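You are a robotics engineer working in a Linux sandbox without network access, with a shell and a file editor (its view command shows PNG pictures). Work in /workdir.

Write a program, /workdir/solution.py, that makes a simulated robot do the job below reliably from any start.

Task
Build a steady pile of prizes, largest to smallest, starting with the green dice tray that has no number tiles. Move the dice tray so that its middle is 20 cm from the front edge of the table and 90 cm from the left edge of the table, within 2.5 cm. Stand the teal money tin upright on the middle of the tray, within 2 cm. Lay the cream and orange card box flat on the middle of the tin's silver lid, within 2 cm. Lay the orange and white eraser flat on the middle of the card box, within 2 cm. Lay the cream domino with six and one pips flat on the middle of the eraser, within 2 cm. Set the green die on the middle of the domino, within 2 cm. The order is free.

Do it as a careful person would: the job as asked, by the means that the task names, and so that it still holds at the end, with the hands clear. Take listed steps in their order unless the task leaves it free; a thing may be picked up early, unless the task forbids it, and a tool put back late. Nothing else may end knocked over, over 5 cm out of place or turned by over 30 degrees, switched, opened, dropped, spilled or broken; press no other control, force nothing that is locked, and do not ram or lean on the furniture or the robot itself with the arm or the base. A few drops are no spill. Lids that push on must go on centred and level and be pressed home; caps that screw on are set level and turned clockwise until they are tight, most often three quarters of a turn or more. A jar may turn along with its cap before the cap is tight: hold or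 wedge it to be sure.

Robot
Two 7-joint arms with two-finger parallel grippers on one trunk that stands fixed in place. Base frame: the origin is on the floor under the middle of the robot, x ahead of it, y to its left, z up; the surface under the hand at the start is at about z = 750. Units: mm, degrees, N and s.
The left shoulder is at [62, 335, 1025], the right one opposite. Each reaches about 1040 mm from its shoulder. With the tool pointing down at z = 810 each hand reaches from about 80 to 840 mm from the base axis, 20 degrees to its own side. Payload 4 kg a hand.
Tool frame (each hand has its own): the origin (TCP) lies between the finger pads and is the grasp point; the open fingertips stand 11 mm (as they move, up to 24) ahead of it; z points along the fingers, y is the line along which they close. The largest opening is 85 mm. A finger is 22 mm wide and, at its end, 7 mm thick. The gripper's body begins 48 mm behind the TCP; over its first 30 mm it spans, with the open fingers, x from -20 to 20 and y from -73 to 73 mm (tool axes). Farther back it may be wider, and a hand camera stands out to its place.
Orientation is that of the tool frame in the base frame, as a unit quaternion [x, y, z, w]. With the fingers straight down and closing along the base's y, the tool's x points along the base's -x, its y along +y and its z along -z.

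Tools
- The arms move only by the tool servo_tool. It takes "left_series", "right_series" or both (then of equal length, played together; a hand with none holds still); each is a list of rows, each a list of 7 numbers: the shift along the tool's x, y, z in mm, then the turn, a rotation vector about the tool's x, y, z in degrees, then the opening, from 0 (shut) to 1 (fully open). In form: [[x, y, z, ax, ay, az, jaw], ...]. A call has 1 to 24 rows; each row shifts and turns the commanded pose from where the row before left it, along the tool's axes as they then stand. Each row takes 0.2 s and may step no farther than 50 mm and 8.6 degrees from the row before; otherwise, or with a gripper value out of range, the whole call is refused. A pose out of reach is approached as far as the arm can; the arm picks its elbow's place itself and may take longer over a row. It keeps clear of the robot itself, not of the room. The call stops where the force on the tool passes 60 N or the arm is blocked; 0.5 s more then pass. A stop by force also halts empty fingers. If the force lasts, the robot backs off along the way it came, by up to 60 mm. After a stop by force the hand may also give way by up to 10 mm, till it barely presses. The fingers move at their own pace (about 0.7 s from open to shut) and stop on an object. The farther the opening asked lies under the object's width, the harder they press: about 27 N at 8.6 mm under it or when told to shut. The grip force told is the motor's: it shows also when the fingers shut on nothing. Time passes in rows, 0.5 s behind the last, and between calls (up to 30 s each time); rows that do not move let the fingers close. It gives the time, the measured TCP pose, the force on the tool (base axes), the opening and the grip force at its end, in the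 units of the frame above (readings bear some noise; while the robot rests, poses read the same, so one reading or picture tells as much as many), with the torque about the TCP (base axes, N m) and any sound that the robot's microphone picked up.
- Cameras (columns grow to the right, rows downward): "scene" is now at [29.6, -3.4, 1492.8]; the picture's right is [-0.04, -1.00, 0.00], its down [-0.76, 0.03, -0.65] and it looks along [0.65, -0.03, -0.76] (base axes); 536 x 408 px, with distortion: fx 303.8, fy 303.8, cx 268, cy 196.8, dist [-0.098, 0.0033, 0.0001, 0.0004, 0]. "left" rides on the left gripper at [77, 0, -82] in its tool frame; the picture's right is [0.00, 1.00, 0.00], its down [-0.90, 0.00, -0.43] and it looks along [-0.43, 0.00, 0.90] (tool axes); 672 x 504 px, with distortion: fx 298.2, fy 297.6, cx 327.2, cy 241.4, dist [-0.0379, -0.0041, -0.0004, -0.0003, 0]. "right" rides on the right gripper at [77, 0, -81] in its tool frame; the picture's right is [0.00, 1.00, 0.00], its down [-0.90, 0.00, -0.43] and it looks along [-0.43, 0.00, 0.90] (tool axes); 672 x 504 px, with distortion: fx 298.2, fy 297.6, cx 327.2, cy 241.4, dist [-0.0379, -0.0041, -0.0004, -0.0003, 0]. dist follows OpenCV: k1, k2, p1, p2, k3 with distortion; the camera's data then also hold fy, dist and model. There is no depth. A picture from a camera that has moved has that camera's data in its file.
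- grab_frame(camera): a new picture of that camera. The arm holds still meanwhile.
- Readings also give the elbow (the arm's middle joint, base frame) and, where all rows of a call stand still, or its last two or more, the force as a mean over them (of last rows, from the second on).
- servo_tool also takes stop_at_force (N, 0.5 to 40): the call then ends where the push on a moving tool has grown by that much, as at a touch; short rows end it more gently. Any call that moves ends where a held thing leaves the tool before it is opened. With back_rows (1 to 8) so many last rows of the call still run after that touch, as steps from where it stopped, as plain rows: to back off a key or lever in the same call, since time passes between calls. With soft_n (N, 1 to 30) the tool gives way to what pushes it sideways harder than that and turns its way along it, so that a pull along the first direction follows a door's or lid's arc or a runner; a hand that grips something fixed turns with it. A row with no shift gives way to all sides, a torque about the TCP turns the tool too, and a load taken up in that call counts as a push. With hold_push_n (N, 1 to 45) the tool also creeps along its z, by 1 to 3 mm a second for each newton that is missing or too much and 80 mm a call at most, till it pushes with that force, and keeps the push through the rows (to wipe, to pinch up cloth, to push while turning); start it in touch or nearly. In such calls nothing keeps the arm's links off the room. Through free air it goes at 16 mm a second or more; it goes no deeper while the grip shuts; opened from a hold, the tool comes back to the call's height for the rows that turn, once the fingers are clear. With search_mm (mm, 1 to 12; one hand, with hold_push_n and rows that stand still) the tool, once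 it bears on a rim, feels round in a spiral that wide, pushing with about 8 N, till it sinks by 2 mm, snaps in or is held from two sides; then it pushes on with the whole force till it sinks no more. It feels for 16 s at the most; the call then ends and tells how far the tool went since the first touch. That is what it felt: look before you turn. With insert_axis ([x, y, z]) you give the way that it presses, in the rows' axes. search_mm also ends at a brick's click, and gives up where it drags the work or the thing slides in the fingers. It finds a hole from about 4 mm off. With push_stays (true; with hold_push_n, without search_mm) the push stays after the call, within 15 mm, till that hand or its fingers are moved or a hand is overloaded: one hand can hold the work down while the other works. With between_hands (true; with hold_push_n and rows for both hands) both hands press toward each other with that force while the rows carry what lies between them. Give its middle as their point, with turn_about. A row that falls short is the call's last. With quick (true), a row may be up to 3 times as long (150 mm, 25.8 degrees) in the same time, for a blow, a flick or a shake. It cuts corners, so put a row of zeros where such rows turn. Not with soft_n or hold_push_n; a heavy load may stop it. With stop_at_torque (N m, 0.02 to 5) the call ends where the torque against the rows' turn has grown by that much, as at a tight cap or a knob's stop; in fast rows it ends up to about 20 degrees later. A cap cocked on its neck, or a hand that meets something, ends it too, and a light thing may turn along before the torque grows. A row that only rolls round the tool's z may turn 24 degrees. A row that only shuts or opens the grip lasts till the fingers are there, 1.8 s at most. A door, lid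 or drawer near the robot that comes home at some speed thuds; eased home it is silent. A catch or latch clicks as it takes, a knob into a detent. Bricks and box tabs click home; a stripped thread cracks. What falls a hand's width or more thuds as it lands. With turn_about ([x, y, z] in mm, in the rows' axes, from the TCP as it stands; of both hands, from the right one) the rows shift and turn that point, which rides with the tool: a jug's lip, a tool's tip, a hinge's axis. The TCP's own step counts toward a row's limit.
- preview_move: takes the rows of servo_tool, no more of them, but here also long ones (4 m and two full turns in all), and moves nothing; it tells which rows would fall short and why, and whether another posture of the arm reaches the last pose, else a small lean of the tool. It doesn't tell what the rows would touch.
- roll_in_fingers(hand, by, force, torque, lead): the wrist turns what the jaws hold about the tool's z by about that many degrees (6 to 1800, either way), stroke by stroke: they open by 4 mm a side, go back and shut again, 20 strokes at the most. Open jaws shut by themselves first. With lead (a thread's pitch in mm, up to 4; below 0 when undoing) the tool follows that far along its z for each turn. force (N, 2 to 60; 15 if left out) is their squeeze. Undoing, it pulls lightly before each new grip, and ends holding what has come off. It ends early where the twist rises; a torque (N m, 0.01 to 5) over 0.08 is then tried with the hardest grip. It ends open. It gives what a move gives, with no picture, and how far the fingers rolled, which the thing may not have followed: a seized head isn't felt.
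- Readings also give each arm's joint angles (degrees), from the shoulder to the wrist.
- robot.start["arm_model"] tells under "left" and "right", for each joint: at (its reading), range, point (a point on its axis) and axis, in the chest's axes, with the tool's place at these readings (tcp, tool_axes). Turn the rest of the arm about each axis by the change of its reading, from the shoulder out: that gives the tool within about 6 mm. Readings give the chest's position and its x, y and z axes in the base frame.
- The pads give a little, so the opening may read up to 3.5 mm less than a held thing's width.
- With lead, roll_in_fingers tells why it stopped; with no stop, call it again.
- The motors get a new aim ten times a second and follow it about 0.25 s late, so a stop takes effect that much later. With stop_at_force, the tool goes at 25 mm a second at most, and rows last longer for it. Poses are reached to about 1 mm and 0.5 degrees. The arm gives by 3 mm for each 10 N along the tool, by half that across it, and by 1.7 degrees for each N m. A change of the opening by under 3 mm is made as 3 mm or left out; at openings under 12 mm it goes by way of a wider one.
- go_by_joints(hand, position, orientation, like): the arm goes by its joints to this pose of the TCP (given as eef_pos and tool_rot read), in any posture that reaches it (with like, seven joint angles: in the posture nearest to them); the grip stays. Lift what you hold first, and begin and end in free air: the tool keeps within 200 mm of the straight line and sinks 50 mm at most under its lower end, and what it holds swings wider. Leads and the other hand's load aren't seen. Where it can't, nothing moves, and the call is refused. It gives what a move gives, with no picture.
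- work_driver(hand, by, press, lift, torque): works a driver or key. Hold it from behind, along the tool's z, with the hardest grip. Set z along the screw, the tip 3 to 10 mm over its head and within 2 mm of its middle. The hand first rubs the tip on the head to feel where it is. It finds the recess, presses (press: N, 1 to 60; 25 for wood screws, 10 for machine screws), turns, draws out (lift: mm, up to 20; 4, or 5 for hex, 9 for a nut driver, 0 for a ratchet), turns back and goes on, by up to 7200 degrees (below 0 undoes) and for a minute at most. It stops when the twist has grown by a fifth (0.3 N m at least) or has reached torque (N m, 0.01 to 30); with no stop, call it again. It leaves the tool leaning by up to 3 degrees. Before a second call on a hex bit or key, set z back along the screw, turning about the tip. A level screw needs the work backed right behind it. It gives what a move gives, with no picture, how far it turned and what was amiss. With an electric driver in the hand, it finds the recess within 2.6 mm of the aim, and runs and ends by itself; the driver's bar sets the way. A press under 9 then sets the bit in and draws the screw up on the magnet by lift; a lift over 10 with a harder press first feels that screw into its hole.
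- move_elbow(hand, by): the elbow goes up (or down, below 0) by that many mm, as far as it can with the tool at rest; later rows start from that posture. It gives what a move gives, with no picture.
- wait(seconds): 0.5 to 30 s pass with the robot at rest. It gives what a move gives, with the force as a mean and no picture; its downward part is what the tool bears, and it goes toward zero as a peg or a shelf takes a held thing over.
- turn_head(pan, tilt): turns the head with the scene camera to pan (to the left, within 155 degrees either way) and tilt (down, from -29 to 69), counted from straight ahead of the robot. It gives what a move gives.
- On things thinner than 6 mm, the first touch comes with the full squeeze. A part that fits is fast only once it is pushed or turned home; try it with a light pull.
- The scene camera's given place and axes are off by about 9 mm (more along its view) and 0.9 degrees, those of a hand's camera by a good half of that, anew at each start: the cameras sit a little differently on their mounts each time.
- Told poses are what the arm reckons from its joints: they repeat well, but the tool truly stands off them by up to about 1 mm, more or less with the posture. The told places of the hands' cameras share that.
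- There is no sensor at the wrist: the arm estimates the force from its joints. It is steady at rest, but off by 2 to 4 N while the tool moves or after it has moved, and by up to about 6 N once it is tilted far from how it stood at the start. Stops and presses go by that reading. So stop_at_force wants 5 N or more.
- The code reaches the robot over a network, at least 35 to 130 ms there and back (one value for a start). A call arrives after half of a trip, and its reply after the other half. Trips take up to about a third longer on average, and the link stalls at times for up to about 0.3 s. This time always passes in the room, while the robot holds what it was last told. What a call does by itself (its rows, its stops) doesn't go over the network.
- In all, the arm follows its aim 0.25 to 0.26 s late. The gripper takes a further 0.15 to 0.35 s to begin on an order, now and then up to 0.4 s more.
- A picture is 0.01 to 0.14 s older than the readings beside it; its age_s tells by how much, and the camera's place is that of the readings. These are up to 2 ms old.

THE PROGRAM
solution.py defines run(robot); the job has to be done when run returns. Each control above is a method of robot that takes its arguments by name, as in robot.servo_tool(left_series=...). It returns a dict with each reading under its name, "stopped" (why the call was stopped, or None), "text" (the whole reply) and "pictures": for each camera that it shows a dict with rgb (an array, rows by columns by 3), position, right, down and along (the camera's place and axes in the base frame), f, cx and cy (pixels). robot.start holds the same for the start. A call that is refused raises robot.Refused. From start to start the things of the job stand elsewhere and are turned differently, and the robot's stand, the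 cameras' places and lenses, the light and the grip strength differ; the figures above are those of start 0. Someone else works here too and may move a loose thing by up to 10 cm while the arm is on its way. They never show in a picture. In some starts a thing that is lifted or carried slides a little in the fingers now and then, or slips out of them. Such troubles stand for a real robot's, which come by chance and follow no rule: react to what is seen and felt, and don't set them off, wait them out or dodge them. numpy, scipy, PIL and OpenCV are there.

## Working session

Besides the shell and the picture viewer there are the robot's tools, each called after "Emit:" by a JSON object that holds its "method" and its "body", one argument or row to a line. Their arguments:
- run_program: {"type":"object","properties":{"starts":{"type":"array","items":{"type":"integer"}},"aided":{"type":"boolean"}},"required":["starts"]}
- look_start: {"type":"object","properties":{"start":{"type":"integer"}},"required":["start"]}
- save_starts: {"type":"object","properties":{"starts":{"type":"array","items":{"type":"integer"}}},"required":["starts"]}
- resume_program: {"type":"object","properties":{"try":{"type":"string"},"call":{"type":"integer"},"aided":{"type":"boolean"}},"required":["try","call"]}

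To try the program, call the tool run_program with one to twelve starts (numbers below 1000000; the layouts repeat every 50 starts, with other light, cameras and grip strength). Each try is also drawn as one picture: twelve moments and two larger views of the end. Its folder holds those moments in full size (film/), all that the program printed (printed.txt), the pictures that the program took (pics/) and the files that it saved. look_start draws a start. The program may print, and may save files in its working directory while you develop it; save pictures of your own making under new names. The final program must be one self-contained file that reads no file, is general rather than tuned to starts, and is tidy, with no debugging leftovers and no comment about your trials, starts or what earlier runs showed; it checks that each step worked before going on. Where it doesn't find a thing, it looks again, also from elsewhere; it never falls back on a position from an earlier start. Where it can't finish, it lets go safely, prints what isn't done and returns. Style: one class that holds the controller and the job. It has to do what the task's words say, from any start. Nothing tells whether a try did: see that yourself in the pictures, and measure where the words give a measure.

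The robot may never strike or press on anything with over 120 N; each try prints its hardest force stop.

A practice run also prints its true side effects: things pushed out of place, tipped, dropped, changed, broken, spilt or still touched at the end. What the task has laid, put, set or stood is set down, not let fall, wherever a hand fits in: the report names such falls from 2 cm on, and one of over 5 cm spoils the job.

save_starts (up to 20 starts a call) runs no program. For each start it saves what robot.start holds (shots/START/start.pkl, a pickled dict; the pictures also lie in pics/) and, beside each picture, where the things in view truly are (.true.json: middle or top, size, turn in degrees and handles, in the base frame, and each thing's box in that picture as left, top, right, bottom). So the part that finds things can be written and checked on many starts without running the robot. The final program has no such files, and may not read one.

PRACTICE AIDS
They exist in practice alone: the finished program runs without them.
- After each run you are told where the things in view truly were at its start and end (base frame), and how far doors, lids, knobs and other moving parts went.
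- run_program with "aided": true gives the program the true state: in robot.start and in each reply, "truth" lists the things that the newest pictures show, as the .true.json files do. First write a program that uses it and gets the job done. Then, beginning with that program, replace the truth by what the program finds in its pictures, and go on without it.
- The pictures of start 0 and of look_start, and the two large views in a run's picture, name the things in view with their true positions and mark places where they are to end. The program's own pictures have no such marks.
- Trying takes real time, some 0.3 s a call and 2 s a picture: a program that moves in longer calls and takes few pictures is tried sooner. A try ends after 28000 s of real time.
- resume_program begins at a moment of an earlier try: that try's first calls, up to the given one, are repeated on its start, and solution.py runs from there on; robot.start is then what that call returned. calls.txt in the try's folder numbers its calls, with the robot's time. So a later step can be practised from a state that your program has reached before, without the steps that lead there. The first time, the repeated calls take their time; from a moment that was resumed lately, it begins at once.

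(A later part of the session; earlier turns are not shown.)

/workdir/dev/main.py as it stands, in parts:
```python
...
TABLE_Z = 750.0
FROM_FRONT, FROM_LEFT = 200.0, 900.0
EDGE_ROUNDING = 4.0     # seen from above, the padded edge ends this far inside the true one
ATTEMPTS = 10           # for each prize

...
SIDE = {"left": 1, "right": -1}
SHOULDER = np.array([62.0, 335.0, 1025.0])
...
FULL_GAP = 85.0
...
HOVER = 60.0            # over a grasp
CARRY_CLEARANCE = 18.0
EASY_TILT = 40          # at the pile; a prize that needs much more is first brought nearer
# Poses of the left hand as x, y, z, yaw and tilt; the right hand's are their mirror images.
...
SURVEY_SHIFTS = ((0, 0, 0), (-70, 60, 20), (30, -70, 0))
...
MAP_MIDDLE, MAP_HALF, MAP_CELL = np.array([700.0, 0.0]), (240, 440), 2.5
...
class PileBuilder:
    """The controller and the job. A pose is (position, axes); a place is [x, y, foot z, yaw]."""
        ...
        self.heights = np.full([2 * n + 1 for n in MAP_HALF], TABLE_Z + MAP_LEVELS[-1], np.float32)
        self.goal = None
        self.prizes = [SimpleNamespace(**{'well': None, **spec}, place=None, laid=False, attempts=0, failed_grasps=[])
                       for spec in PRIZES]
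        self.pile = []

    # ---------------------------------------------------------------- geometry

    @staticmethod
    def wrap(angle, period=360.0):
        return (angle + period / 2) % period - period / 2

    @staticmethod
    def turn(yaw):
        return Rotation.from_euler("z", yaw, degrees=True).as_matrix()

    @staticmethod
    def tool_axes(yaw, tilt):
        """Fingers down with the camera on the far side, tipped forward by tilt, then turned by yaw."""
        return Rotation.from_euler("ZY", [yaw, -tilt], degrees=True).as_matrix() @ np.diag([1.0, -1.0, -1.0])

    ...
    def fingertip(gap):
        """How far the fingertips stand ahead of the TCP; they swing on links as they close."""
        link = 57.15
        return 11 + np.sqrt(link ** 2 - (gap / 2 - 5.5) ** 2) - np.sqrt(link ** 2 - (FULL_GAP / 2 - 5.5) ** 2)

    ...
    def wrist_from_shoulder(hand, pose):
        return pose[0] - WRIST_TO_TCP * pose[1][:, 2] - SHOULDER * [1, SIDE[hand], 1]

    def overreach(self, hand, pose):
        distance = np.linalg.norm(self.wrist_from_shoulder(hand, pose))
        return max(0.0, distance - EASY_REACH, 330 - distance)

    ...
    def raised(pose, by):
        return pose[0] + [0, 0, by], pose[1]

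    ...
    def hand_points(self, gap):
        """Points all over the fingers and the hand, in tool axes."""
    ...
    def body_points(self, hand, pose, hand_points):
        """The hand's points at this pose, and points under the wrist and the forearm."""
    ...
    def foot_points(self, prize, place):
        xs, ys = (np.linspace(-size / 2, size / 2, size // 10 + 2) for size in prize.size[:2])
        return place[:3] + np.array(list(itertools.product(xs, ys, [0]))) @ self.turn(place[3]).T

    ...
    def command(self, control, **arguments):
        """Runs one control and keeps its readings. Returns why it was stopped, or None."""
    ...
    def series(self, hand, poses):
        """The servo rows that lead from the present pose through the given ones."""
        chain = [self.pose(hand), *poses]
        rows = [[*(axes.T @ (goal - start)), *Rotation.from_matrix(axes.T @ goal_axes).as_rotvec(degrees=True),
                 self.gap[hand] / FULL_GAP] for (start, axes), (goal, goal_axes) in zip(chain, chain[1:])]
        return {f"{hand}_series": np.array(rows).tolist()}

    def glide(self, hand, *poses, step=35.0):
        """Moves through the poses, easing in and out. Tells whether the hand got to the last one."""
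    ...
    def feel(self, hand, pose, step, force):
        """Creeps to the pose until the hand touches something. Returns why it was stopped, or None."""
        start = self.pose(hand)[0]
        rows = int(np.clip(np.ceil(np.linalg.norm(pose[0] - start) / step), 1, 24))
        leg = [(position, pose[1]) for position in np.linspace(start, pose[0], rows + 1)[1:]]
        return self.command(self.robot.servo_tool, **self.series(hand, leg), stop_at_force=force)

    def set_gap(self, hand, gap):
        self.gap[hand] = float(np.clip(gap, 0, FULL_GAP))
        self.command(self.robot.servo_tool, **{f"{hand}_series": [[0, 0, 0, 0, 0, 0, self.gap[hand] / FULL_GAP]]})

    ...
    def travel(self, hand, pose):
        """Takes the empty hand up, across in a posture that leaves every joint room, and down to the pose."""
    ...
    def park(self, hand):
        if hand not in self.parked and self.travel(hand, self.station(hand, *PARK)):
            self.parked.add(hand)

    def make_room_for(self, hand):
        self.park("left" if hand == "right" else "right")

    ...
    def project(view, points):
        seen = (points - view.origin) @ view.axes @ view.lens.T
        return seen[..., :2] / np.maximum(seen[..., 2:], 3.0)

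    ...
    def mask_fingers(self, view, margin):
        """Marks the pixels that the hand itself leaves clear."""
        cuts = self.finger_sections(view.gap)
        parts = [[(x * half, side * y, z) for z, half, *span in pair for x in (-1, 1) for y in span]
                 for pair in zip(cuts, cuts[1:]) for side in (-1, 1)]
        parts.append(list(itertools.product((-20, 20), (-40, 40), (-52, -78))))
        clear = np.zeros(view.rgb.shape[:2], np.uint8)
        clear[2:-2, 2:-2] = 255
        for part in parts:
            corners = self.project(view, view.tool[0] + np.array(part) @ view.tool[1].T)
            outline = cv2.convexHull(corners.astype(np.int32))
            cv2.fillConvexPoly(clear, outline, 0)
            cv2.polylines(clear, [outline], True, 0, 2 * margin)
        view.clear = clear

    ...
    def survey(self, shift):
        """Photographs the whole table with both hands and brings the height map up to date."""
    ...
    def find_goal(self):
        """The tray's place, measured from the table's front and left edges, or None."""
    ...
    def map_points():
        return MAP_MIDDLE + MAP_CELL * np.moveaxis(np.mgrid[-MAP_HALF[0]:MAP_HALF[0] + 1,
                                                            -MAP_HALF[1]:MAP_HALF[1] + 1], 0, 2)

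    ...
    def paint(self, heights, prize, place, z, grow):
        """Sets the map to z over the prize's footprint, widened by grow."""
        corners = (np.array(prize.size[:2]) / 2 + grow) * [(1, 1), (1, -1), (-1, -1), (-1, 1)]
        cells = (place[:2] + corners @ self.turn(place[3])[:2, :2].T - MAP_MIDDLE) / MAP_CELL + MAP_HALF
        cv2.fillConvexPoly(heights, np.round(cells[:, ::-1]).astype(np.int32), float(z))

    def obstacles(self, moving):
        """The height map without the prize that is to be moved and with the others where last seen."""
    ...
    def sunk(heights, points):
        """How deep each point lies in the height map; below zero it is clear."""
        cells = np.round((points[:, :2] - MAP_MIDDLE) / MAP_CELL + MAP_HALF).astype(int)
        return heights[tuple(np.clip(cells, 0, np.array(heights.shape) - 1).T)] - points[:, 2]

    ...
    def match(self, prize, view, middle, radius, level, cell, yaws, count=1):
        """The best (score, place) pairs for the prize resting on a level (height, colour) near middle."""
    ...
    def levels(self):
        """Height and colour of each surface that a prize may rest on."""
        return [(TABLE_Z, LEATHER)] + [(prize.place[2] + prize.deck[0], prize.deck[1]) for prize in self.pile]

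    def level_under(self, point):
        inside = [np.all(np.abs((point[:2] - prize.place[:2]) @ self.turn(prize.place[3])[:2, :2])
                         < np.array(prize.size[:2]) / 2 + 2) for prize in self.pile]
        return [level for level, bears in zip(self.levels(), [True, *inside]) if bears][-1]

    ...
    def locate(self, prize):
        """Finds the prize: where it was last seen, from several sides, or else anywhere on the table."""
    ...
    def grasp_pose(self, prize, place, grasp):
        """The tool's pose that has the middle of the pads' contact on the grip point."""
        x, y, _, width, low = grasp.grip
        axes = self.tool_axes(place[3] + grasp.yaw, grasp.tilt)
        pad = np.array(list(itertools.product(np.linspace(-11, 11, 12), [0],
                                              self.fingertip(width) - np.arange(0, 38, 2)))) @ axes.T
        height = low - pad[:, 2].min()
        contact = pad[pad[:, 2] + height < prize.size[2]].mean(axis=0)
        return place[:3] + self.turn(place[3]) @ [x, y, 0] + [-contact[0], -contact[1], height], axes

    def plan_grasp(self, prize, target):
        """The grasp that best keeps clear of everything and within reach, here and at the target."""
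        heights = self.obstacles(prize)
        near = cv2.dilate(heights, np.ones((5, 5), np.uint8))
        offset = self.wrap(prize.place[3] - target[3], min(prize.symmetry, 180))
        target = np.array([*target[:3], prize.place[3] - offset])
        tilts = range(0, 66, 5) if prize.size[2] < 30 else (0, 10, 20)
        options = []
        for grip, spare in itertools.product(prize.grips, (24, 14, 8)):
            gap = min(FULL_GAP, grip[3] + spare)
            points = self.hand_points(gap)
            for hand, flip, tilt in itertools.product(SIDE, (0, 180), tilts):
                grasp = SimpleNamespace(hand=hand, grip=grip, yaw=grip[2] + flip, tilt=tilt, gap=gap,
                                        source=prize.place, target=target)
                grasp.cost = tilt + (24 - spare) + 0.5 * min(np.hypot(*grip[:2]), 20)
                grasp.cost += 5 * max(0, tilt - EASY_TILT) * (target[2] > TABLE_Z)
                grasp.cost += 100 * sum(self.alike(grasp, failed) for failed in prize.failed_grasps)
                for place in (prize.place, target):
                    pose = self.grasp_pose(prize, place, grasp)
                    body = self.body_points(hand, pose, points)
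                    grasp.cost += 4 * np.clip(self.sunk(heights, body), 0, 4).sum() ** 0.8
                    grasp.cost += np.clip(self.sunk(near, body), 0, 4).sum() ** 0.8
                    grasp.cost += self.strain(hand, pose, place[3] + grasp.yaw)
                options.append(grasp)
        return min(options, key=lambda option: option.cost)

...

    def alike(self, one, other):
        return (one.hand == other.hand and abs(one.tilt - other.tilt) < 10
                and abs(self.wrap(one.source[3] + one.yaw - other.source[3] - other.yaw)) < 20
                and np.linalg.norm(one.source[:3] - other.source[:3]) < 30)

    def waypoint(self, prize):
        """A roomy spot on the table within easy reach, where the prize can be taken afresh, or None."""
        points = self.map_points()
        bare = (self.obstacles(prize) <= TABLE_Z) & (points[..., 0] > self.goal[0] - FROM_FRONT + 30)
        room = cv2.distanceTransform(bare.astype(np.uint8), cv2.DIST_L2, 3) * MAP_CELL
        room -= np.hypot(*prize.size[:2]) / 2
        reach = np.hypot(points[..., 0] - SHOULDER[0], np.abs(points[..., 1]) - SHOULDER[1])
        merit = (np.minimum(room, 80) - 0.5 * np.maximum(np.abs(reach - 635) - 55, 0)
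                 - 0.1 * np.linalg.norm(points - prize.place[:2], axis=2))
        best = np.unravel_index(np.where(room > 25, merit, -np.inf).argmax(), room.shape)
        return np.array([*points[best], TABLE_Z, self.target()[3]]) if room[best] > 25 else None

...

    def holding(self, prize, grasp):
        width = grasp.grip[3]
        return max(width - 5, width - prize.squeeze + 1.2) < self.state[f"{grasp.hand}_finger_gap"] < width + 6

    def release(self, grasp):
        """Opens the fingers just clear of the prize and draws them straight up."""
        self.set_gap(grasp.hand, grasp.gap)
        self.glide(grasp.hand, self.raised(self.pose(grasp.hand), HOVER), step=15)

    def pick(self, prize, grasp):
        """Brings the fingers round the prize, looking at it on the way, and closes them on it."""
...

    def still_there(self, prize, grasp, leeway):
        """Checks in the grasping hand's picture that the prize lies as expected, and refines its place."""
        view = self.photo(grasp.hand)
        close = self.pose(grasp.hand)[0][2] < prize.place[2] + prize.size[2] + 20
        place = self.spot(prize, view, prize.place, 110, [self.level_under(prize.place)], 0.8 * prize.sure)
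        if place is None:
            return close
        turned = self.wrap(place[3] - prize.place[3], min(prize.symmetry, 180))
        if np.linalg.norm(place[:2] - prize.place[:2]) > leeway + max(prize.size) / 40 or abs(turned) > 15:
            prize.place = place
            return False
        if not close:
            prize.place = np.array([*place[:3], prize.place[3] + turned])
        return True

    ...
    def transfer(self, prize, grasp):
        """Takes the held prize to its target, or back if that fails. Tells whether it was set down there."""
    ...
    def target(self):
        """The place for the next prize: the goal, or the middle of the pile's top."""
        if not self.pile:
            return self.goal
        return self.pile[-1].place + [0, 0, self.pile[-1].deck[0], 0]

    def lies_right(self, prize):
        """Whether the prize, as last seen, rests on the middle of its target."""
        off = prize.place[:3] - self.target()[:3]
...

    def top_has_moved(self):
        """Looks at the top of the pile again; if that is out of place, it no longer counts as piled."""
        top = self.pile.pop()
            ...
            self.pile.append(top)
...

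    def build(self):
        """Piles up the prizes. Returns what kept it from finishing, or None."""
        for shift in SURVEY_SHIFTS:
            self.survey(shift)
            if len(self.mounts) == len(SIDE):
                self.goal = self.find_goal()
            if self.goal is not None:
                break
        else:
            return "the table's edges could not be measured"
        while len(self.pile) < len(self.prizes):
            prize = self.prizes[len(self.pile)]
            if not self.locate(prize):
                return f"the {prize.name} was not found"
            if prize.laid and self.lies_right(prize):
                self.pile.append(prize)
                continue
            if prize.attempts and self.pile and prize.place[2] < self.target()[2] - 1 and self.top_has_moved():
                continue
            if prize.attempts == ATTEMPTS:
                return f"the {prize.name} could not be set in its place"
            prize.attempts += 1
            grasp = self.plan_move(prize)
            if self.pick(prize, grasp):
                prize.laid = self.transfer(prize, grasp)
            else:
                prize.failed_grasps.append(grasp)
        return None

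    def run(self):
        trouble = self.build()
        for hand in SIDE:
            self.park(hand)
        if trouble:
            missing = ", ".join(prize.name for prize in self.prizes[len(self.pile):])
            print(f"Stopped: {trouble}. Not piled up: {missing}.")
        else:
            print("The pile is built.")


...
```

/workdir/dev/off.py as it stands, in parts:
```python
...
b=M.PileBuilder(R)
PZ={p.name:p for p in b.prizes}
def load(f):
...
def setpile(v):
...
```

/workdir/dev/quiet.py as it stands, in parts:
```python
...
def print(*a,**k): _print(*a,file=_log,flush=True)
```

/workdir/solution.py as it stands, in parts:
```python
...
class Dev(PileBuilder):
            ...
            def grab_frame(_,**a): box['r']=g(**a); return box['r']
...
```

View /workdir/v/m1.png

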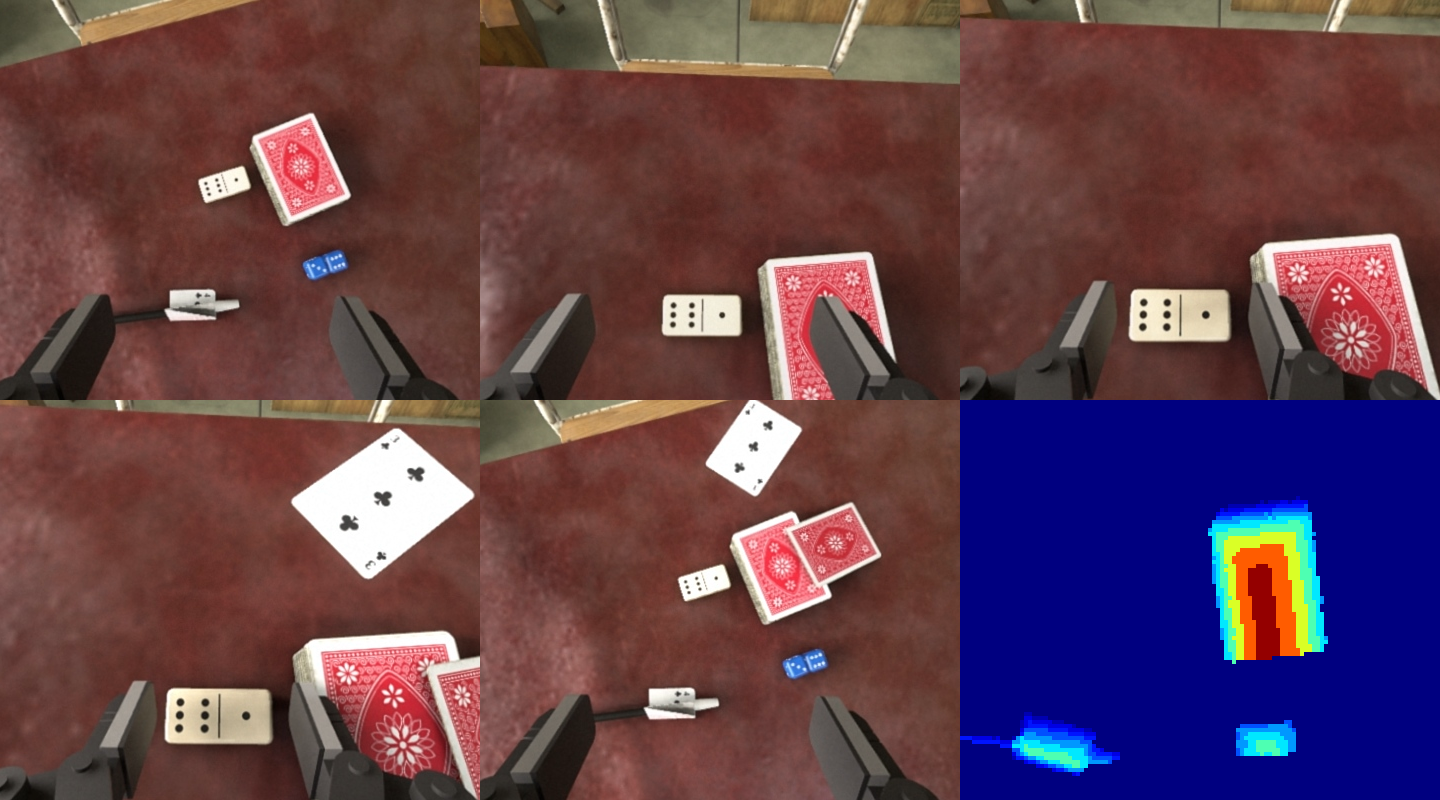

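```bash
cd /workdir; cat > dev/exp2.py <<'EOF'

def run(robot):
    s=PileBuilder(robot); np.set_printoptions(suppress=True,precision=1)
    def truth(h):
        T={t['name']:t for t in robot.grab_frame(camera=h)['truth'] if 'centre' in t}
        T.update({t['name']:t for t in robot.grab_frame(camera='scene')['truth'] if 'centre' in t}); return T
    T=truth('left')
    s.park('left')
    for name,h,tilt,vec,push in (('card box','right',0,(0,-35),0),('card box','right',0,(35,0),6),('green die','right',10,(-30,0),0),('eraser','right',20,(0,-35),0),('eraser','right',20,(-30,0),6),('domino','left',40,(0,35),0),('domino','left',40,(-25,0),0)):
        s.make_room_for(h); s.set_gap(h,0)
        for k in range(3):
            t=T[name]; c=np.array(t['centre']); top=c[2]+t['size'][2]/2
            ax=s.tool_axes(0,tilt); edge=ax@[-11*(tilt>0),0,s.fingertip(0)]
            pose=(np.array([c[0],c[1],top])-edge,ax)
            if k==0: s.travel(h,s.raised(pose,20))
            else: s.glide(h,s.raised(pose,20))
            T.update(truth(h))
            if np.linalg.norm(np.array(T[name]['centre'])-c)<3: break
        st=s.feel(h,s.raised(pose,-5),1.2,5)
        p,ax=s.pose(h); f0=s.state[h+'_force']
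        leg=[(p+[*(np.array(vec)*u),-1 if not push else 0],ax) for u in np.linspace(0,1,13)]
        kw=dict(hold_push_n=push,insert_axis=(ax.T@[0,0,-1]).tolist()) if push else {}
        st2=s.command(robot.servo_tool,**s.series(h,leg),**kw)
        f1=s.state[h+'_force']; p1=s.pose(h)[0]
        s.glide(h,s.raised(s.pose(h),50),step=15); T.update(truth(h))
        print(name,vec,push,'touch dz',round(p[2]-pose[0][2],1),f0,f1,'hand',p1-p,st2,'moved',np.array(T[name]['centre'])-c,T[name]['yaw']-t['yaw'],T[name]['tilt'])
EOF
cat dev/main.py dev/exp2.py > solution.py
```

```text
(no output)
```

Emit:
{"method": "run_program", "body": {
  "starts": [173],
  "aided": true
}}

```text
start 173: the program ran to its end; ended at 137 s after 86 calls; force stops 0; side effects: none; picture: runs/018_start173/film.png
truly, at the start (base frame, mm): dice tray middle [564.0, 297.0, 769.0], turned -90.0 degrees; table front top [465.0, 0.0, 750.0], turned -90.0 degrees; money tin middle [352.0, -301.0, 793.0], turned -90.0 degrees; dice tray top [564.0, 297.0, 756.0], turned -92.0 degrees; card box middle [594.0, -178.0, 760.0], turned -90.0 degrees; money tin lid middle [352.0, -301.0, 835.0], turned -90.0 degrees; eraser middle [741.0, 19.0, 756.0], turned -90.0 degrees; domino middle [872.0, 116.0, 754.0], turned -90.0 degrees; green die middle [730.0, -156.0, 758.0], turned 88.0 degrees; card box tongue middle [543.0, -178.0, 769.0], turned to -7.1 degrees (shut 0.0, open 95.0); card box left tab middle [548.0, -150.0, 760.0], turned to 80.0 degrees (shut 90.0, open 95.0)
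truly, at the end (base frame, mm): dice tray middle [564.0, 297.0, 769.0], turned -90.0 degrees; table front top [465.0, 0.0, 750.0], turned -90.0 degrees; money tin middle [352.0, -301.0, 793.0], turned -90.0 degrees; dice tray top [564.0, 297.0, 756.0], turned -92.0 degrees; card box middle [614.0, -195.0, 760.0], turned -90.0 degrees; money tin lid middle [352.0, -301.0, 835.0], turned -90.0 degrees; eraser middle [623.0, 29.0, 756.0], turned -86.0 degrees; domino middle [849.0, 143.0, 754.0], turned -90.0 degrees; green die middle [730.0, -156.0, 758.0], turned 88.0 degrees; folded card leaf middle [801.0, 153.0, 764.0], turned to 0.6 degrees (shut -50.0, open 120.0); black sketch pen middle [809.0, 181.0, 755.0], turned 77.0 degrees; blue die middle [811.0, 27.0, 759.0], turned -83.0 degrees; playing card middle [907.0, 16.0, 771.0], turned -83.0 degrees; playing card middle [907.0, 16.0, 771.0], turned -83.0 degrees; playing card middle [907.0, 16.0, 771.0], turned -83.0 degrees; playing card middle [906.0, 16.0, 770.0], turned -83.0 degrees
truly, parts that move: card box tongue turns from 0 (shut) to 95 (open) degrees: -7.1 at the start, -7.1 to -5.4 on the way, -5.4 at the end; card box left tab turns from 90 (shut) to 95 (open) degrees: 80 at the start, 80 to 80 on the way, 80 at the end; folded card leaf turns from -50 (shut) to 120 (open) degrees: 0.6 at the start, 0.6 to 0.6 on the way, 0.6 at the end; card box flap turns from 0 (shut) to 90 (open) degrees: 38.8 at the start, 38.8 to 40.3 on the way, 40.3 at the end; paper drawer slides from 0 (shut) to 300 (open) mm: 0 at the start, 0 to 0 on the way, 0 at the end
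card box (0, -35) 0 touch dz -0.9 [0.9, -1.9, 1.5] [2.3, 0.0, -0.1] hand [ -0.6 -35.4   0.1] None moved [  1. -17.   0.] 0.0 0
card box (35, 0) 6 touch dz -0.5 [1.4, -1.7, 2.2] [-1.6, -2.0, 6.2] hand [34.3  0.7 -0.6] None moved [19.  0.  0.] 0.0 0
green die (-30, 0) 0 touch dz -0.7 [0.9, -1.0, -0.5] [2.9, -1.9, 0.4] hand [-30.9  -0.2  -1.7] None moved [0. 0. 0.] 0.0 0
eraser (0, -35) 0 touch dz -1.0 [3.4, -2.5, 0.6] [2.4, -0.7, 3.3] hand [  0.1 -35.1   0.1] None moved [ -1. -33.   0.] 0.0 0
eraser (-30, 0) 6 touch dz -0.8 [2.4, -1.7, 1.4] [3.3, -2.4, 6.8] hand [-27.3  -0.7   0.1] None moved [-28.  -1.   0.] 0.0 0
domino (0, 35) 0 touch dz -0.5 [-1.8, 0.2, 5.4] [-1.6, -3.0, 5.6] hand [ 0.8 31.6  0.1] None moved [ 1. 27.  0.] 0.0 0
domino (-25, 0) 0 touch dz -0.4 [-1.7, 0.7, 1.6] [0.3, 0.5, 2.9] hand [-24.4   0.2   0.1] None moved [-24.   0.   0.] 0.0 0
```

```bash
cd /workdir; python3 - <<'EOF'
s=open('dev/exp2.py').read()
a=s.index("    for name,h,tilt"); b=s.index("        for k in range(3)")
s=s[:a]+'''    for name,h,tilt,vec,push,gap in (('card box','right',0,(0,-25),10,0),('card box','right',25,(0,25),6,0),('card box','right',25,(25,0),10,0),('card box','right',25,(-25,0),10,30),('card box','right',0,(0,-25),8,40),('card box','right',40,(0,25),8,0),
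            ('green die','right',30,(-20,0),6,0),('green die','right',30,(0,-20),6,0),('green die','right',0,(0,20),8,0),('green die','right',0,(0,-20),5,12)):
        s.make_room_for(h); s.set_gap(h,gap)
'''+s[b:]
s=s.replace("s.fingertip(0)","s.fingertip(gap)").replace("print(name,vec,push,","print(name,tilt,gap,vec,push,")
open('dev/exp2.py','w').write(s)
EOF
cat dev/main.py dev/exp2.py > solution.py
```

```text
(no output)
```

Emit:
{"method": "run_program", "body": {
  "starts": [173],
  "aided": true
}}

```text
start 173: the program ran to its end; ended at 182 s after 112 calls; force stops 0; side effects: none; picture: runs/019_start173/film.png
truly, at the start (base frame, mm): dice tray middle [564.0, 297.0, 769.0], turned -90.0 degrees; table front top [465.0, 0.0, 750.0], turned -90.0 degrees; money tin middle [352.0, -301.0, 793.0], turned -90.0 degrees; dice tray top [564.0, 297.0, 756.0], turned -92.0 degrees; card box middle [594.0, -178.0, 760.0], turned -90.0 degrees; money tin lid middle [352.0, -301.0, 835.0], turned -90.0 degrees; eraser middle [741.0, 19.0, 756.0], turned -90.0 degrees; domino middle [872.0, 116.0, 754.0], turned -90.0 degrees; green die middle [730.0, -156.0, 758.0], turned 88.0 degrees; card box tongue middle [543.0, -178.0, 769.0], turned to -7.1 degrees (shut 0.0, open 95.0); card box left tab middle [548.0, -150.0, 760.0], turned to 80.0 degrees (shut 90.0, open 95.0)
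truly, at the end (base frame, mm): dice tray middle [564.0, 297.0, 769.0], turned -90.0 degrees; table front top [465.0, 0.0, 750.0], turned -90.0 degrees; money tin middle [352.0, -301.0, 793.0], turned -90.0 degrees; dice tray top [564.0, 297.0, 756.0], turned -92.0 degrees; card box middle [603.0, -175.0, 760.0], turned -89.0 degrees; money tin lid middle [352.0, -301.0, 835.0], turned -90.0 degrees; eraser middle [741.0, 19.0, 756.0], turned -90.0 degrees; domino middle [872.0, 116.0, 754.0], turned -90.0 degrees; green die middle [710.0, -176.0, 758.0], turned 88.0 degrees; card box tongue middle [551.0, -176.0, 770.0], turned to 0.6 degrees (shut 0.0, open 95.0); card box left tab middle [556.0, -148.0, 760.0], turned to 80.0 degrees (shut 90.0, open 95.0); card box flap middle [550.0, -176.0, 758.0], turned to 40.5 degrees (shut 0.0, open 90.0); blue die middle [812.0, 8.0, 759.0], turned -86.0 degrees; blue die middle [811.0, 27.0, 759.0], turned -83.0 degrees; playing card middle [907.0, 16.0, 771.0], turned -83.0 degrees; pen cap middle [800.0, 124.0, 756.0], turned 77.0 degrees
truly, parts that move: card box tongue turns from 0 (shut) to 95 (open) degrees: -7.1 at the start, -7.1 to 0.6 on the way, 0.6 at the end; card box left tab turns from 90 (shut) to 95 (open) degrees: 80 at the start, 80 to 80 on the way, 80 at the end; folded card leaf turns from -50 (shut) to 120 (open) degrees: 0.6 at the start, 0.6 to 0.6 on the way, 0.6 at the end; card box flap turns from 0 (shut) to 90 (open) degrees: 38.8 at the start, 38.8 to 40.5 on the way, 40.5 at the end; paper drawer slides from 0 (shut) to 300 (open) mm: 0 at the start, 0 to 0 on the way, 0 at the end
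card box 0 0 (0, -25) 10 touch dz -0.9 [0.9, -1.9, 1.5] [1.3, 4.0, 9.5] hand [  1.2 -20.3  -0.4] None moved [  1. -18.   0.] 0.0 0
card box 25 0 (0, 25) 6 touch dz -0.6 [2.1, -1.0, 0.6] [1.2, -6.2, 4.6] hand [ 0.7 24.7 -0.5] None moved [ 2. 16.  0.] 0.0 0
card box 25 0 (25, 0) 10 touch dz -1.1 [0.2, -2.4, 4.8] [-3.0, -1.7, 9.8] hand [25.2  1.7 -0.5] None moved [21.  2.  0.] 0.0 0
card box 25 30 (-25, 0) 10 touch dz -0.6 [0.7, -2.9, 0.5] [5.9, -1.0, 8.5] hand [-21.8   0.2  -0.7] None moved [-18.   0.   0.] 0.0 0
card box 0 40 (0, -25) 8 touch dz -0.6 [4.1, -1.0, 0.1] [0.9, 2.0, 7.9] hand [  1.1 -20.5  -0.8] None moved [  1. -13.   0.] 0.0 0
card box 40 0 (0, 25) 8 touch dz -0.8 [-0.1, -2.7, 2.5] [0.6, -4.4, 6.3] hand [ 0.8 23.1 -0.4] None moved [ 2. 16.  0.] 1.0 0
green die 30 0 (-20, 0) 6 touch dz -0.3 [-0.6, -1.8, 0.1] [4.4, -2.6, 5.1] hand [-16.6   0.6  -0.2] None moved [-19.   0.   0.] 0.0 0
green die 30 0 (0, -20) 6 touch dz -0.4 [2.9, -3.8, 2.7] [2.9, -0.7, 6.0] hand [  0.3 -19.4  -0.4] None moved [ -1. -20.   0.] 0.0 0
green die 0 0 (0, 20) 8 touch dz -0.4 [1.0, 0.2, -1.4] [0.8, -6.0, 7.7] hand [ 2.5 17.8 -0.3] None moved [ 0. 20.  0.] 0.0 0
green die 0 12 (0, -20) 5 touch dz -1.3 [3.4, -2.2, 2.9] [0.6, 1.4, 3.5] hand [  0.3 -19.6  -0.2] None moved [  0. -20.   0.] 0.0 0
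```

```bash
cd /workdir; cp dev/main.py dev/main_v2.py; python3 - <<'EOF'
s=open('dev/main.py').read()
def rep(a,b,new):
    global s
    i=s.index(a); j=s.index(b,i); s=s[:i]+new+s[j:]
def sub(a,b):
    global s
    assert s.count(a)==1,(a,s.count(a)); s=s.replace(a,b)
sub("contact = pad[pad[:, 2] + height < prize.size[2]].mean(axis=0)","contact = pad[pad[:, 2] + height < prize.size[2] + 0.1].mean(axis=0)")
rep("    def plan_grasp(","    def alike(",'''    def plan_grasp(self, prize, places, grips, spares=(24, 14, 8)):
        """The grasp that best keeps clear of everything and within reach at all of the places."""
        heights = self.obstacles(prize)
        near = cv2.dilate(heights, np.ones((5, 5), np.uint8))
        tilts = sorted(range(-25, 66, 5), key=abs) if prize.size[2] < FLAT else (0, 10, 20)
        best = SimpleNamespace(cost=np.inf)
        for grip, spare in itertools.product(grips, spares):
            gap = min(FULL_GAP, grip[3] + spare)
            points = self.hand_points(gap)
            for hand, flip, tilt in itertools.product(SIDE, (0, 180), tilts):
                grasp = SimpleNamespace(hand=hand, grip=grip, yaw=grip[2] + flip, tilt=tilt, gap=gap, risk=0.0,
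                                        source=places[0], target=places[-1])
                grasp.cost = max(tilt, -1.5 * tilt) + spares[0] - spare + 0.5 * min(np.hypot(*grip[:2]), 20)
                grasp.cost += 5 * max(0, tilt - EASY_TILT) * (grasp.target[2] > TABLE_Z)
                grasp.cost += 100 * sum(self.alike(grasp, failed) for failed in prize.failed_grasps)
                for place in places:
                    if grasp.cost >= best.cost:
                        break
                    pose = self.grasp_pose(prize, place, grasp)
                    body = self.body_points(hand, pose, points)
                    reach = max(self.overreach(hand, pose), self.overreach(hand, self.raised(pose, HOVER)))
                    risk = self.clash(heights, body) + 0.2 * reach ** 2
                    grasp.risk += risk
                    grasp.cost += risk + 3 * reach + self.clash(near, body) / 4
                    grasp.cost += self.strain(hand, pose, place[3] + grasp.yaw)
                best = min(best, grasp, key=lambda option: option.cost)
        return best

    def clash(self, heights, points):
        """A cost for how far the points cut into the height map."""
        return 4 * np.clip(self.sunk(heights, points), 0, 4).sum() ** 0.8

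    def strain(self, hand, pose, yaw):
        """A cost for how far the arm must stretch and twist its wrist."""
        wrist = self.wrist_from_shoulder(hand, pose)
        twist = abs(self.wrap(yaw - np.degrees(np.arctan2(wrist[1], wrist[0]))))
        return 0.1 * twist + 3 * max(0, twist - 125) + 0.02 * np.linalg.norm(wrist)

''')
rep("    def waypoint(","    def holding(",'''    def on_table(self, points):
        return (points[..., :2] - self.goal[:2]) @ self.turn(self.goal[3])[:2, 0] > 30 - FROM_FRONT

    def waypoint(self, prize):
        """The roomiest spot on the table within easy reach, where the prize can be taken afresh."""
        points = self.map_points()
        bare = (self.obstacles(prize) <= TABLE_Z) & self.on_table(points)
        room = cv2.distanceTransform(bare.astype(np.uint8), cv2.DIST_L2, 3) * MAP_CELL
        room -= np.hypot(*prize.size[:2]) / 2
        reach = np.hypot(points[..., 0] - SHOULDER[0], np.abs(points[..., 1]) - SHOULDER[1])
        merit = (np.minimum(room, 80) + 20 * np.minimum(room - 25, 0) - 0.5 * np.maximum(np.abs(reach - 635) - 55, 0)
                 - 0.1 * np.linalg.norm(points - prize.place[:2], axis=2))
        return np.array([*points[np.unravel_index(merit.argmax(), merit.shape)], TABLE_Z, self.goal[3]])

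    def plan_transfer(self, prize, target):
        """The grasp for taking the prize to the target and squaring it with that."""
        askew = self.wrap(prize.place[3] - target[3], min(prize.symmetry, 180))
        return self.plan_grasp(prize, [prize.place, np.array([*target[:3], prize.place[3] - askew])], prize.grips)

    def plan_move(self, prize):
        """The grasp for going straight onto the pile or, where that is awkward, to a waypoint."""
        waypoint = self.waypoint(prize)
        detour = self.plan_transfer(prize, waypoint)
        if prize.place[2] > TABLE_Z:
            return detour
        direct = self.plan_transfer(prize, self.target())
        worth_it = detour.cost + 45 < direct.cost and np.linalg.norm(waypoint[:2] - prize.place[:2]) > 30
        return detour if worth_it else direct

    def plan_slide(self, prize, cost):
        """The press on the prize's top that draws it to where a grasp costs less than this, or None."""
        heights = self.obstacles(prize)
        options = []
        for heading, distance in itertools.product(range(0, 360, 30), (20, 35, 55)):
            end = prize.place + [*(distance * self.turn(heading)[:, 0]), 0]
            way = np.vstack([self.foot_points(prize, place) for place in np.linspace(prize.place, end, 4)[1:]])
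            effort = 20 + distance / 2 + self.clash(heights, way + [0, 0, 1]) / 2
            if effort < cost and self.on_table(end) and self.level_under(end)[0] == prize.place[2]:
                options.append((effort + self.plan_grasp(prize, [end], prize.grips).cost, end))
        presses = [(0, 0, yaw, 0, prize.size[2]) for yaw in range(0, 180, 15)]
        for effort, end in sorted(options, key=lambda option: option[0])[:4]:
            press = self.plan_grasp(prize, [prize.place, end], presses, spares=(0,))
            if effort + press.risk < cost and press.risk < 2 * CRAMPED:
                return press
        return None

''')
sub('''    def still_there(self''','''    def slide(self, prize, press):
        """Presses the shut fingers on the prize's top and draws it along."""
        hand = press.hand
        self.make_room_for(hand)
        self.set_gap(hand, FULL_GAP)
        pose = self.grasp_pose(prize, prize.place, press)
        if not (self.travel(hand, self.raised(pose, HOVER)) and self.still_there(prize, press, 10)):
            return
        self.set_gap(hand, 0)
        pose = self.grasp_pose(prize, prize.place, press)
        if self.feel(hand, self.raised(pose, 12), step=3, force=5) or self.feel(hand, self.raised(pose, -4), 1.2, 5):
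            start, axes = self.pose(hand)
            way = np.linspace(start, start + press.target[:3] - press.source[:3], 20)
            self.command(self.robot.servo_tool, **self.series(hand, [(position, axes) for position in way]),
                         hold_push_n=7, insert_axis=(-axes[2]).tolist())
        self.paint(self.heights, prize, prize.place, TABLE_Z, 5)
        self.release(press)

    def still_there(self''')
rep("    def build(self)","    def run(self)",'''    def handle(self, prize):
        """One go at moving the prize. If it is boxed in, it is slid clear or the pile is taken down first."""
        prize.attempts += 1
        here = self.plan_grasp(prize, [prize.place], prize.grips)
        if here.risk > CRAMPED and prize.size[2] < FLAT:
            press = self.plan_slide(prize, here.cost)
            if press:
                self.slide(prize, press)
                prize.failed_grasps.append(press)
                return
            if len(self.pile) > 1 and TABLE_Z < prize.place[2] < self.target()[2]:
                if self.set_aside(self.pile.pop()):
                    self.set_aside(prize)
                return
        grasp = self.plan_move(prize)
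        if self.pick(prize, grasp):
            prize.laid = self.transfer(prize, grasp)
        else:
            prize.failed_grasps.append(grasp)

    def set_aside(self, prize):
        """Takes the prize off the pile or out of the tray. Tells whether it then lies on the table."""
        while self.locate(prize):
            if prize.place[2] == TABLE_Z or prize.attempts >= ATTEMPTS:
                return prize.place[2] == TABLE_Z
            self.handle(prize)
        return False

    def build(self):
        """Piles up the prizes. Returns what kept it from finishing, or None."""
        for shift in SURVEY_SHIFTS:
            self.survey(shift)
            if len(self.mounts) == len(SIDE):
                self.goal = self.find_goal()
            if self.goal is not None:
                break
        else:
            return "the table's edges could not be measured"
        while len(self.pile) < len(self.prizes):
            prize = self.prizes[len(self.pile)]
            if not self.locate(prize):
                return f"the {prize.name} was not found"
            if prize.laid and self.lies_right(prize):
                self.pile.append(prize)
            elif prize.attempts >= ATTEMPTS:
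                return f"the {prize.name} could not be set in its place"
            elif not (prize.attempts and self.pile and prize.place[2] == TABLE_Z and self.top_has_moved()):
                self.handle(prize)
        return None

''')
sub("EASY_TILT = 40 ","FLAT = 30               # prizes lower than this may be taken at a slant and slid by their top\nCRAMPED = 25            # from this risk of a grasp on, the prize is first freed\nEASY_TILT = 40 ")
sub("ATTEMPTS = 10 ","ATTEMPTS = 12 ")
open('dev/main.py','w').write(s)
EOF
cat t13.py
```

```text
import sys,time; sys.path.insert(0,'dev')
from off import *
def plan(run,h,name,place,tgt):
    b.heights=np.load(f'runs/{run}/h{h:03d}.npz')['h'].astype(np.float32)
    for p in b.prizes: p.place=None
    p=PZ[name]; p.place=np.array(place,float); b.goal=np.array([tgt[0],tgt[1],750,0.]); b.target=lambda:np.array(tgt,float)
    t=time.time(); d=b.plan_grasp(p,b.target()); t=time.time()-t; g=b.plan_move(p)
    f=lambda g:f'{g.hand} yaw {g.yaw} w {g.grip[3]} tilt {g.tilt} gap {g.gap} cost {g.cost:.0f} -> {g.target}'
    print(name,p.place,f(d),'|',f(g) if g.target[2]==750 else '',round(t,1))
plan('010_start22',38,'green die',[945,-65,750,80],[615,0,886,0])
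for y in (-100,-50,0,50): plan('010_start22',38,'domino',[1000,y-150,750,0],[615,0,878,0])
plan('010_start22',33,'domino',[766,177,750,0],[615,0,878,0])
plan('010_start3',33,'domino',[1018,117,750,-3],[564,-45,878,0])
plan('010_start16',29,'eraser',[943,153,750,-1],[515,48,866,0])
plan('010_start16',20,'card box',[872,-256,750,-1],[515,48,846,0])
plan('010_start16',15,'money tin',[417,-333,750,0],[515,48,756,0])
plan('010_start16',13,'dice tray',[541,230,750,0],[515,48,750,0])
plan('010_start16',43,'green die',[513,46,886,0],[518,48,886,0])
```

```bash
cd /workdir; cat > t18.py <<'EOF'
import sys,time,re; sys.path.insert(0,'dev')
from off import *
f=lambda g:g and f'{g.hand} yaw {g.yaw} w {g.grip[3]} tilt {g.tilt} gap {g.gap} cost {g.cost:.0f} risk {g.risk:.0f} -> {g.target}'
n=0;T=0
for r in sorted(glob.glob('runs/01[4-6]*'))+['runs/017_start223']:
    v=0; k=0
    for l in open(r+'/log.txt'):
        m=re.match(r'spot .* v (\d+) ',l)
        if m: v=int(m[1])
        m=re.match(r'grasp (.*?) (left|right) .* cost (\d+) \[(.*?)\] \[(.*?)\]',l)
        if not m: continue
        try: b.heights=np.load(f'{r}/h{v:03d}.npz')['h'].astype(np.float32)
        except FileNotFoundError: continue
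        for p in b.prizes: p.place=None
        p=PZ[m[1]]; p.place=np.array(m[4].split(),float); tgt=np.array(m[5].split(),float)
        if m[1]=='dice tray': b.goal=tgt
        t=time.time(); g=b.plan_grasp(p,[p.place],p.grips); T+=time.time()-t; n+=1
        if g.risk>5 and k<2:
            k+=1; t=time.time(); print(r[5:],m[1],p.place,f(g))
            if g.risk>M.CRAMPED and p.size[2]<30: print('    slide',f(b.plan_slide(p,g.cost)),round(time.time()-t,1))
print(n,T/n)
EOF
timeout 550 python3 t18.py
```

```text
015_start16 eraser [944.3 153.4 750.   -1. ] left yaw 0 w 62 tilt 45 gap 70 cost 324 risk 162 -> [944.3 153.4 750.   -1. ]
    slide left yaw 345 w 0 tilt 45 gap 0 cost 73 risk 0 -> [914.  170.9 750.   -1. ] 10.7
016_start151 eraser [951.7 146.5 750.   -1. ] left yaw 0 w 62 tilt 45 gap 70 cost 146 risk 39 -> [951.7 146.5 750.   -1. ]
    slide left yaw 345 w 0 tilt 50 gap 0 cost 81 risk 0 -> [969.  156.5 750.   -1. ] 11.4
016_start151 eraser [1005.1  172.5  750.    -5. ] left yaw 0 w 62 tilt 60 gap 85.0 cost 182 risk 68 -> [1005.1  172.5  750.    -5. ]
    slide left yaw 0 w 0 tilt 55 gap 0 cost 119 risk 21 -> [974.8 155.  750.   -5. ] 11.0
016_start152 eraser [ 969.  -134.1  750.    -1. ] right yaw 0 w 62 tilt 50 gap 70 cost 114 risk 9 -> [ 969.  -134.1  750.    -1. ]
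016_start159 eraser [952.2 143.8 750.   -1. ] left yaw 0 w 62 tilt 45 gap 85.0 cost 97 risk 26 -> [952.2 143.8 750.   -1. ]
    slide left yaw 345 w 0 tilt 45 gap 0 cost 77 risk 0 -> [932.2 143.8 750.   -1. ] 10.1
016_start171 eraser [931.2 -26.7 750.   -1. ] right yaw 0 w 62 tilt 50 gap 70 cost 345 risk 167 -> [931.2 -26.7 750.   -1. ]
    slide right yaw 15 w 0 tilt 50 gap 0 cost 78 risk 0 -> [913.7 -57.  750.   -1. ] 11.2
017_start223 domino [913.5  87.5 750.    2. ] left yaw 0 w 48 tilt 50 gap 56 cost 566 risk 323 -> [913.5  87.5 750.    2. ]
    slide left yaw 345 w 0 tilt 40 gap 0 cost 67 risk 0 -> [896.  117.8 750.    2. ] 10.5
017_start223 domino [914.   87.5 750.    2. ] left yaw 0 w 48 tilt 50 gap 56 cost 569 risk 327 -> [914.   87.5 750.    2. ]
    slide left yaw 345 w 0 tilt 40 gap 0 cost 67 risk 0 -> [896.5 117.8 750.    2. ] 10.8
172 0.0965263607890107
```

```bash
cd /workdir; cat > t19.py <<'EOF'
import sys,time,re; sys.path.insert(0,'dev')
from off import *
f=lambda g:g and f'{g.hand} yaw {g.yaw} w {g.grip[3]} tilt {g.tilt} gap {g.gap} cost {g.cost:.0f} risk {g.risk:.0f} -> {g.target}'
rng=np.random.default_rng(int(sys.argv[1]))
b.heights[:]=750; b.goal=np.array([515,0,750,0.])
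for k in (3,4,5,3,4,5,3,4,5,3,4,5):
    b.pile=[]
    for p in b.prizes: p.place=None
    for p in b.prizes[:k]: p.place=b.target().copy(); b.pile.append(p)
    p=b.prizes[k]
    while True:
        pl=np.array([515+rng.uniform(-20,90),rng.uniform(-110,110),756,rng.normal(0,25)]); P=np.abs(b.foot_points(p,pl)[:,:2]-[515,0])
        if (P<[87,112]).all() and not (P<[36,51]).all(1).any(): break
    p.place=pl; t=time.time(); g=b.plan_grasp(p,[pl],p.grips); print(p.name,pl-[515,0,0,0],f(g)[:60])
    if g.risk>M.CRAMPED:
        print('    slide',f(b.plan_slide(p,g.cost)),round(time.time()-t,1))
EOF
timeout 550 python3 t19.py 1 > /tmp/a & timeout 550 python3 t19.py 2 > /tmp/b; wait; cat /tmp/a /tmp/b
```

```text
eraser [ 71.  -20.  756.    9.1] right yaw 0 w 62 tilt -10 gap 85.0 cost 175 risk 104 -> [586
    slide right yaw 120 w 0 tilt 40 gap 0 cost 163 risk 29 -> [576.   -2.7 756.    9.1] 7.0
domino [ 29.9 -80.5 756.   -7.3] right yaw 90 w 24 tilt 5 gap 48 cost 24 risk 0 -> [544.9 -80
green die [ 10.5 -74.7 756.    5.4] left yaw 270 w 16 tilt -10 gap 40 cost 32 risk 0 -> [525.5 -
eraser [ 50.5  77.6 756.  -17.1] right yaw 90 w 22 tilt -5 gap 36 cost 34 risk 0 -> [565.5  7
domino [ 70.2  40.3 756.    8. ] right yaw 0 w 48 tilt 0 gap 56 cost 117 risk 46 -> [585.2  4
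    slide left yaw 240 w 0 tilt 30 gap 0 cost 81 risk 0 -> [575.2  57.6 756.    8. ] 6.4
green die [  1.1  66.5 756.  -12.5] left yaw 270 w 16 tilt 25 gap 24 cost 156 risk 58 -> [516.1 
    slide None 4.6
eraser [ 49.5  68.3 756.   30.5] left yaw 270 w 22 tilt 30 gap 30 cost 91 risk 12 -> [564.5  
domino [ 39.8 -66.8 756.  -37.9] right yaw 0 w 48 tilt -10 gap 72 cost 49 risk 0 -> [554.8 -6
green die [ 53.1  -9.7 756.   16.6] left yaw 0 w 16 tilt -20 gap 24 cost 541 risk 325 -> [568.1 
    slide None 4.5
eraser [ 65.2  64.  756.   -4.4] left yaw 0 w 62 tilt -10 gap 70 cost 84 risk 0 -> [580.2  64
domino [  3.4 -80.8 756.   -1.3] left yaw 270 w 24 tilt -5 gap 48 cost 29 risk 0 -> [518.4 -8
green die [ 66.4 -45.1 756.   -5.7] right yaw 0 w 16 tilt -5 gap 40 cost 27 risk 0 -> [581.4 -45
eraser [ 52.3  13.7 756.   -7.8] right yaw 0 w 62 tilt -20 gap 85.0 cost 422 risk 232 -> [567
    slide None 6.7
domino [ 36.2  86.1 756.   10.3] left yaw 270 w 24 tilt 5 gap 48 cost 21 risk 0 -> [551.2  86
green die [ 15.   93.3 756.   51.4] right yaw 0 w 16 tilt -5 gap 24 cost 168 risk 80 -> [530.   
    slide right yaw 0 w 0 tilt 0 gap 0 cost 47 risk 5 -> [560.3  75.8 756.   51.4] 4.4
eraser [ 64.2 -20.4 756.  -19.3] left yaw 0 w 62 tilt -10 gap 70 cost 203 risk 93 -> [579.2 -
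    slide right yaw 150 w 0 tilt 40 gap 0 cost 100 risk 0 -> [579.2 -75.4 756.  -19.3] 7.4
domino [-15.2  84.2 756.   17.3] right yaw 90 w 24 tilt -5 gap 48 cost 26 risk 0 -> [499.8  8
green die [ 58.5 -67.6 756.   13.8] left yaw 270 w 16 tilt -5 gap 24 cost 44 risk 0 -> [573.5 -6
eraser [ 58.2  52.5 756.   18.8] left yaw 0 w 62 tilt -10 gap 76 cost 64 risk 0 -> [573.2  52
domino [ 51.  -61.8 756.  -32.1] left yaw 0 w 48 tilt -5 gap 72 cost 46 risk 2 -> [566.  -61.
green die [ 47.9 -75.1 756.    2.2] right yaw 90 w 16 tilt 5 gap 40 cost 23 risk 0 -> [562.9 -75
eraser [ 70.5  -9.4 756.   -8.4] left yaw 0 w 62 tilt -10 gap 85.0 cost 163 risk 92 -> [585.5
    slide right yaw 135 w 0 tilt 40 gap 0 cost 131 risk 12 -> [575.5 -26.8 756.   -8.4] 7.0
domino [ 64.6  35.7 756.  -24.6] left yaw 270 w 24 tilt 30 gap 32 cost 378 risk 205 -> [579.6
    slide left yaw 270 w 0 tilt 40 gap 0 cost 143 risk 21 -> [562.1  66.  756.  -24.6] 6.5
green die [ 52.5 -60.9 756.   30. ] right yaw 90 w 16 tilt 15 gap 40 cost 47 risk 2 -> [567.5 -6
```

```bash
cd /workdir; python3 - <<'EOF'
s=open('dev/main.py').read()
def rep(a,b,new):
    global s
    i=s.index(a); j=s.index(b,i); s=s[:i]+new+s[j:]
def sub(a,b):
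    global s
    assert s.count(a)==1,(a,s.count(a)); s=s.replace(a,b)
sub("press.risk < 2 * CRAMPED","press.risk < CRAMPED")
rep("        clear = np.zeros(view.rgb.shape[:2], np.uint8)","    @staticmethod\n    def plan_view",'''        view.clear = np.zeros(view.rgb.shape[:2], np.uint8)
        view.clear[2:-2, 2:-2] = 255
        for part in parts:
            self.hide(view, view.tool[0] + np.array(part) @ view.tool[1].T, margin)

    def hide(self, view, corners, margin):
        """Leaves the pixels of a convex body out of all matching."""
        outline = cv2.convexHull(self.project(view, corners).astype(np.int32))
        cv2.fillConvexPoly(view.clear, outline, 0)
        cv2.polylines(view.clear, [outline], True, 0, 2 * margin)

''')
open('dev/main.py','w').write(s)
EOF
cat > t20.py <<'EOF'
import sys,re; sys.path.insert(0,'dev')
from off import *
for up,k in (('money tin',0),('eraser',2),('green die',4),('green die',0),('green die',2)):
  O=[]
  for r in sorted(glob.glob('runs/01[4-6]*')):
    m=re.findall(f'spot {up} v (\\d+) \\[(.*?)\\]',open(r+'/log.txt').read())[-1]
    v=load(f'{r}/v{int(m[0]):03d}.pkl'); setpile(v); p=PZ[up]; p.place=np.array(m[1].split(),float)
    sup=b.pile[k]
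    for q in b.pile[k+1:]+[p]:
        foot=b.foot_points(q,q.place); b.hide(v,np.vstack([foot,foot+[0,0,q.size[2]]]),3)
    lv=b.levels()[k]
    (s0,pl),=b.match(sup,v,sup.place+[7,7,0,0],100,lv,sup.grain,np.arange(0,sup.symmetry,10))
    (s,pl),=b.match(sup,v,pl,4*sup.grain,lv,sup.grain/3,pl[3]+np.arange(-8,8.1,1))
    O.append((s,*(pl[:2]-v.T[sup.name]['centre'][:2])))
  O=np.array(O); print(up,sup.name,'score',round(O[:,0].mean(),2),round(O[:,0].min(),2),'err',O[:,1:].mean(0),np.abs(O[:,1:]).max(0))
EOF
timeout 500 python3 t20.py
```

```text
money tin dice tray score 0.83 0.77 err [0.5 0.6] [3.3 3. ]
eraser card box score 0.67 0.64 err [-0.2  0.1] [2.3 1.8]
green die domino score 0.32 0.24 err [-7.4  0.8] [55.3 83.2]
green die dice tray score 0.78 0.72 err [0.6 0.9] [3.3 3. ]
green die card box score 0.66 0.61 err [-0.  -0.1] [2.3 2.3]
```

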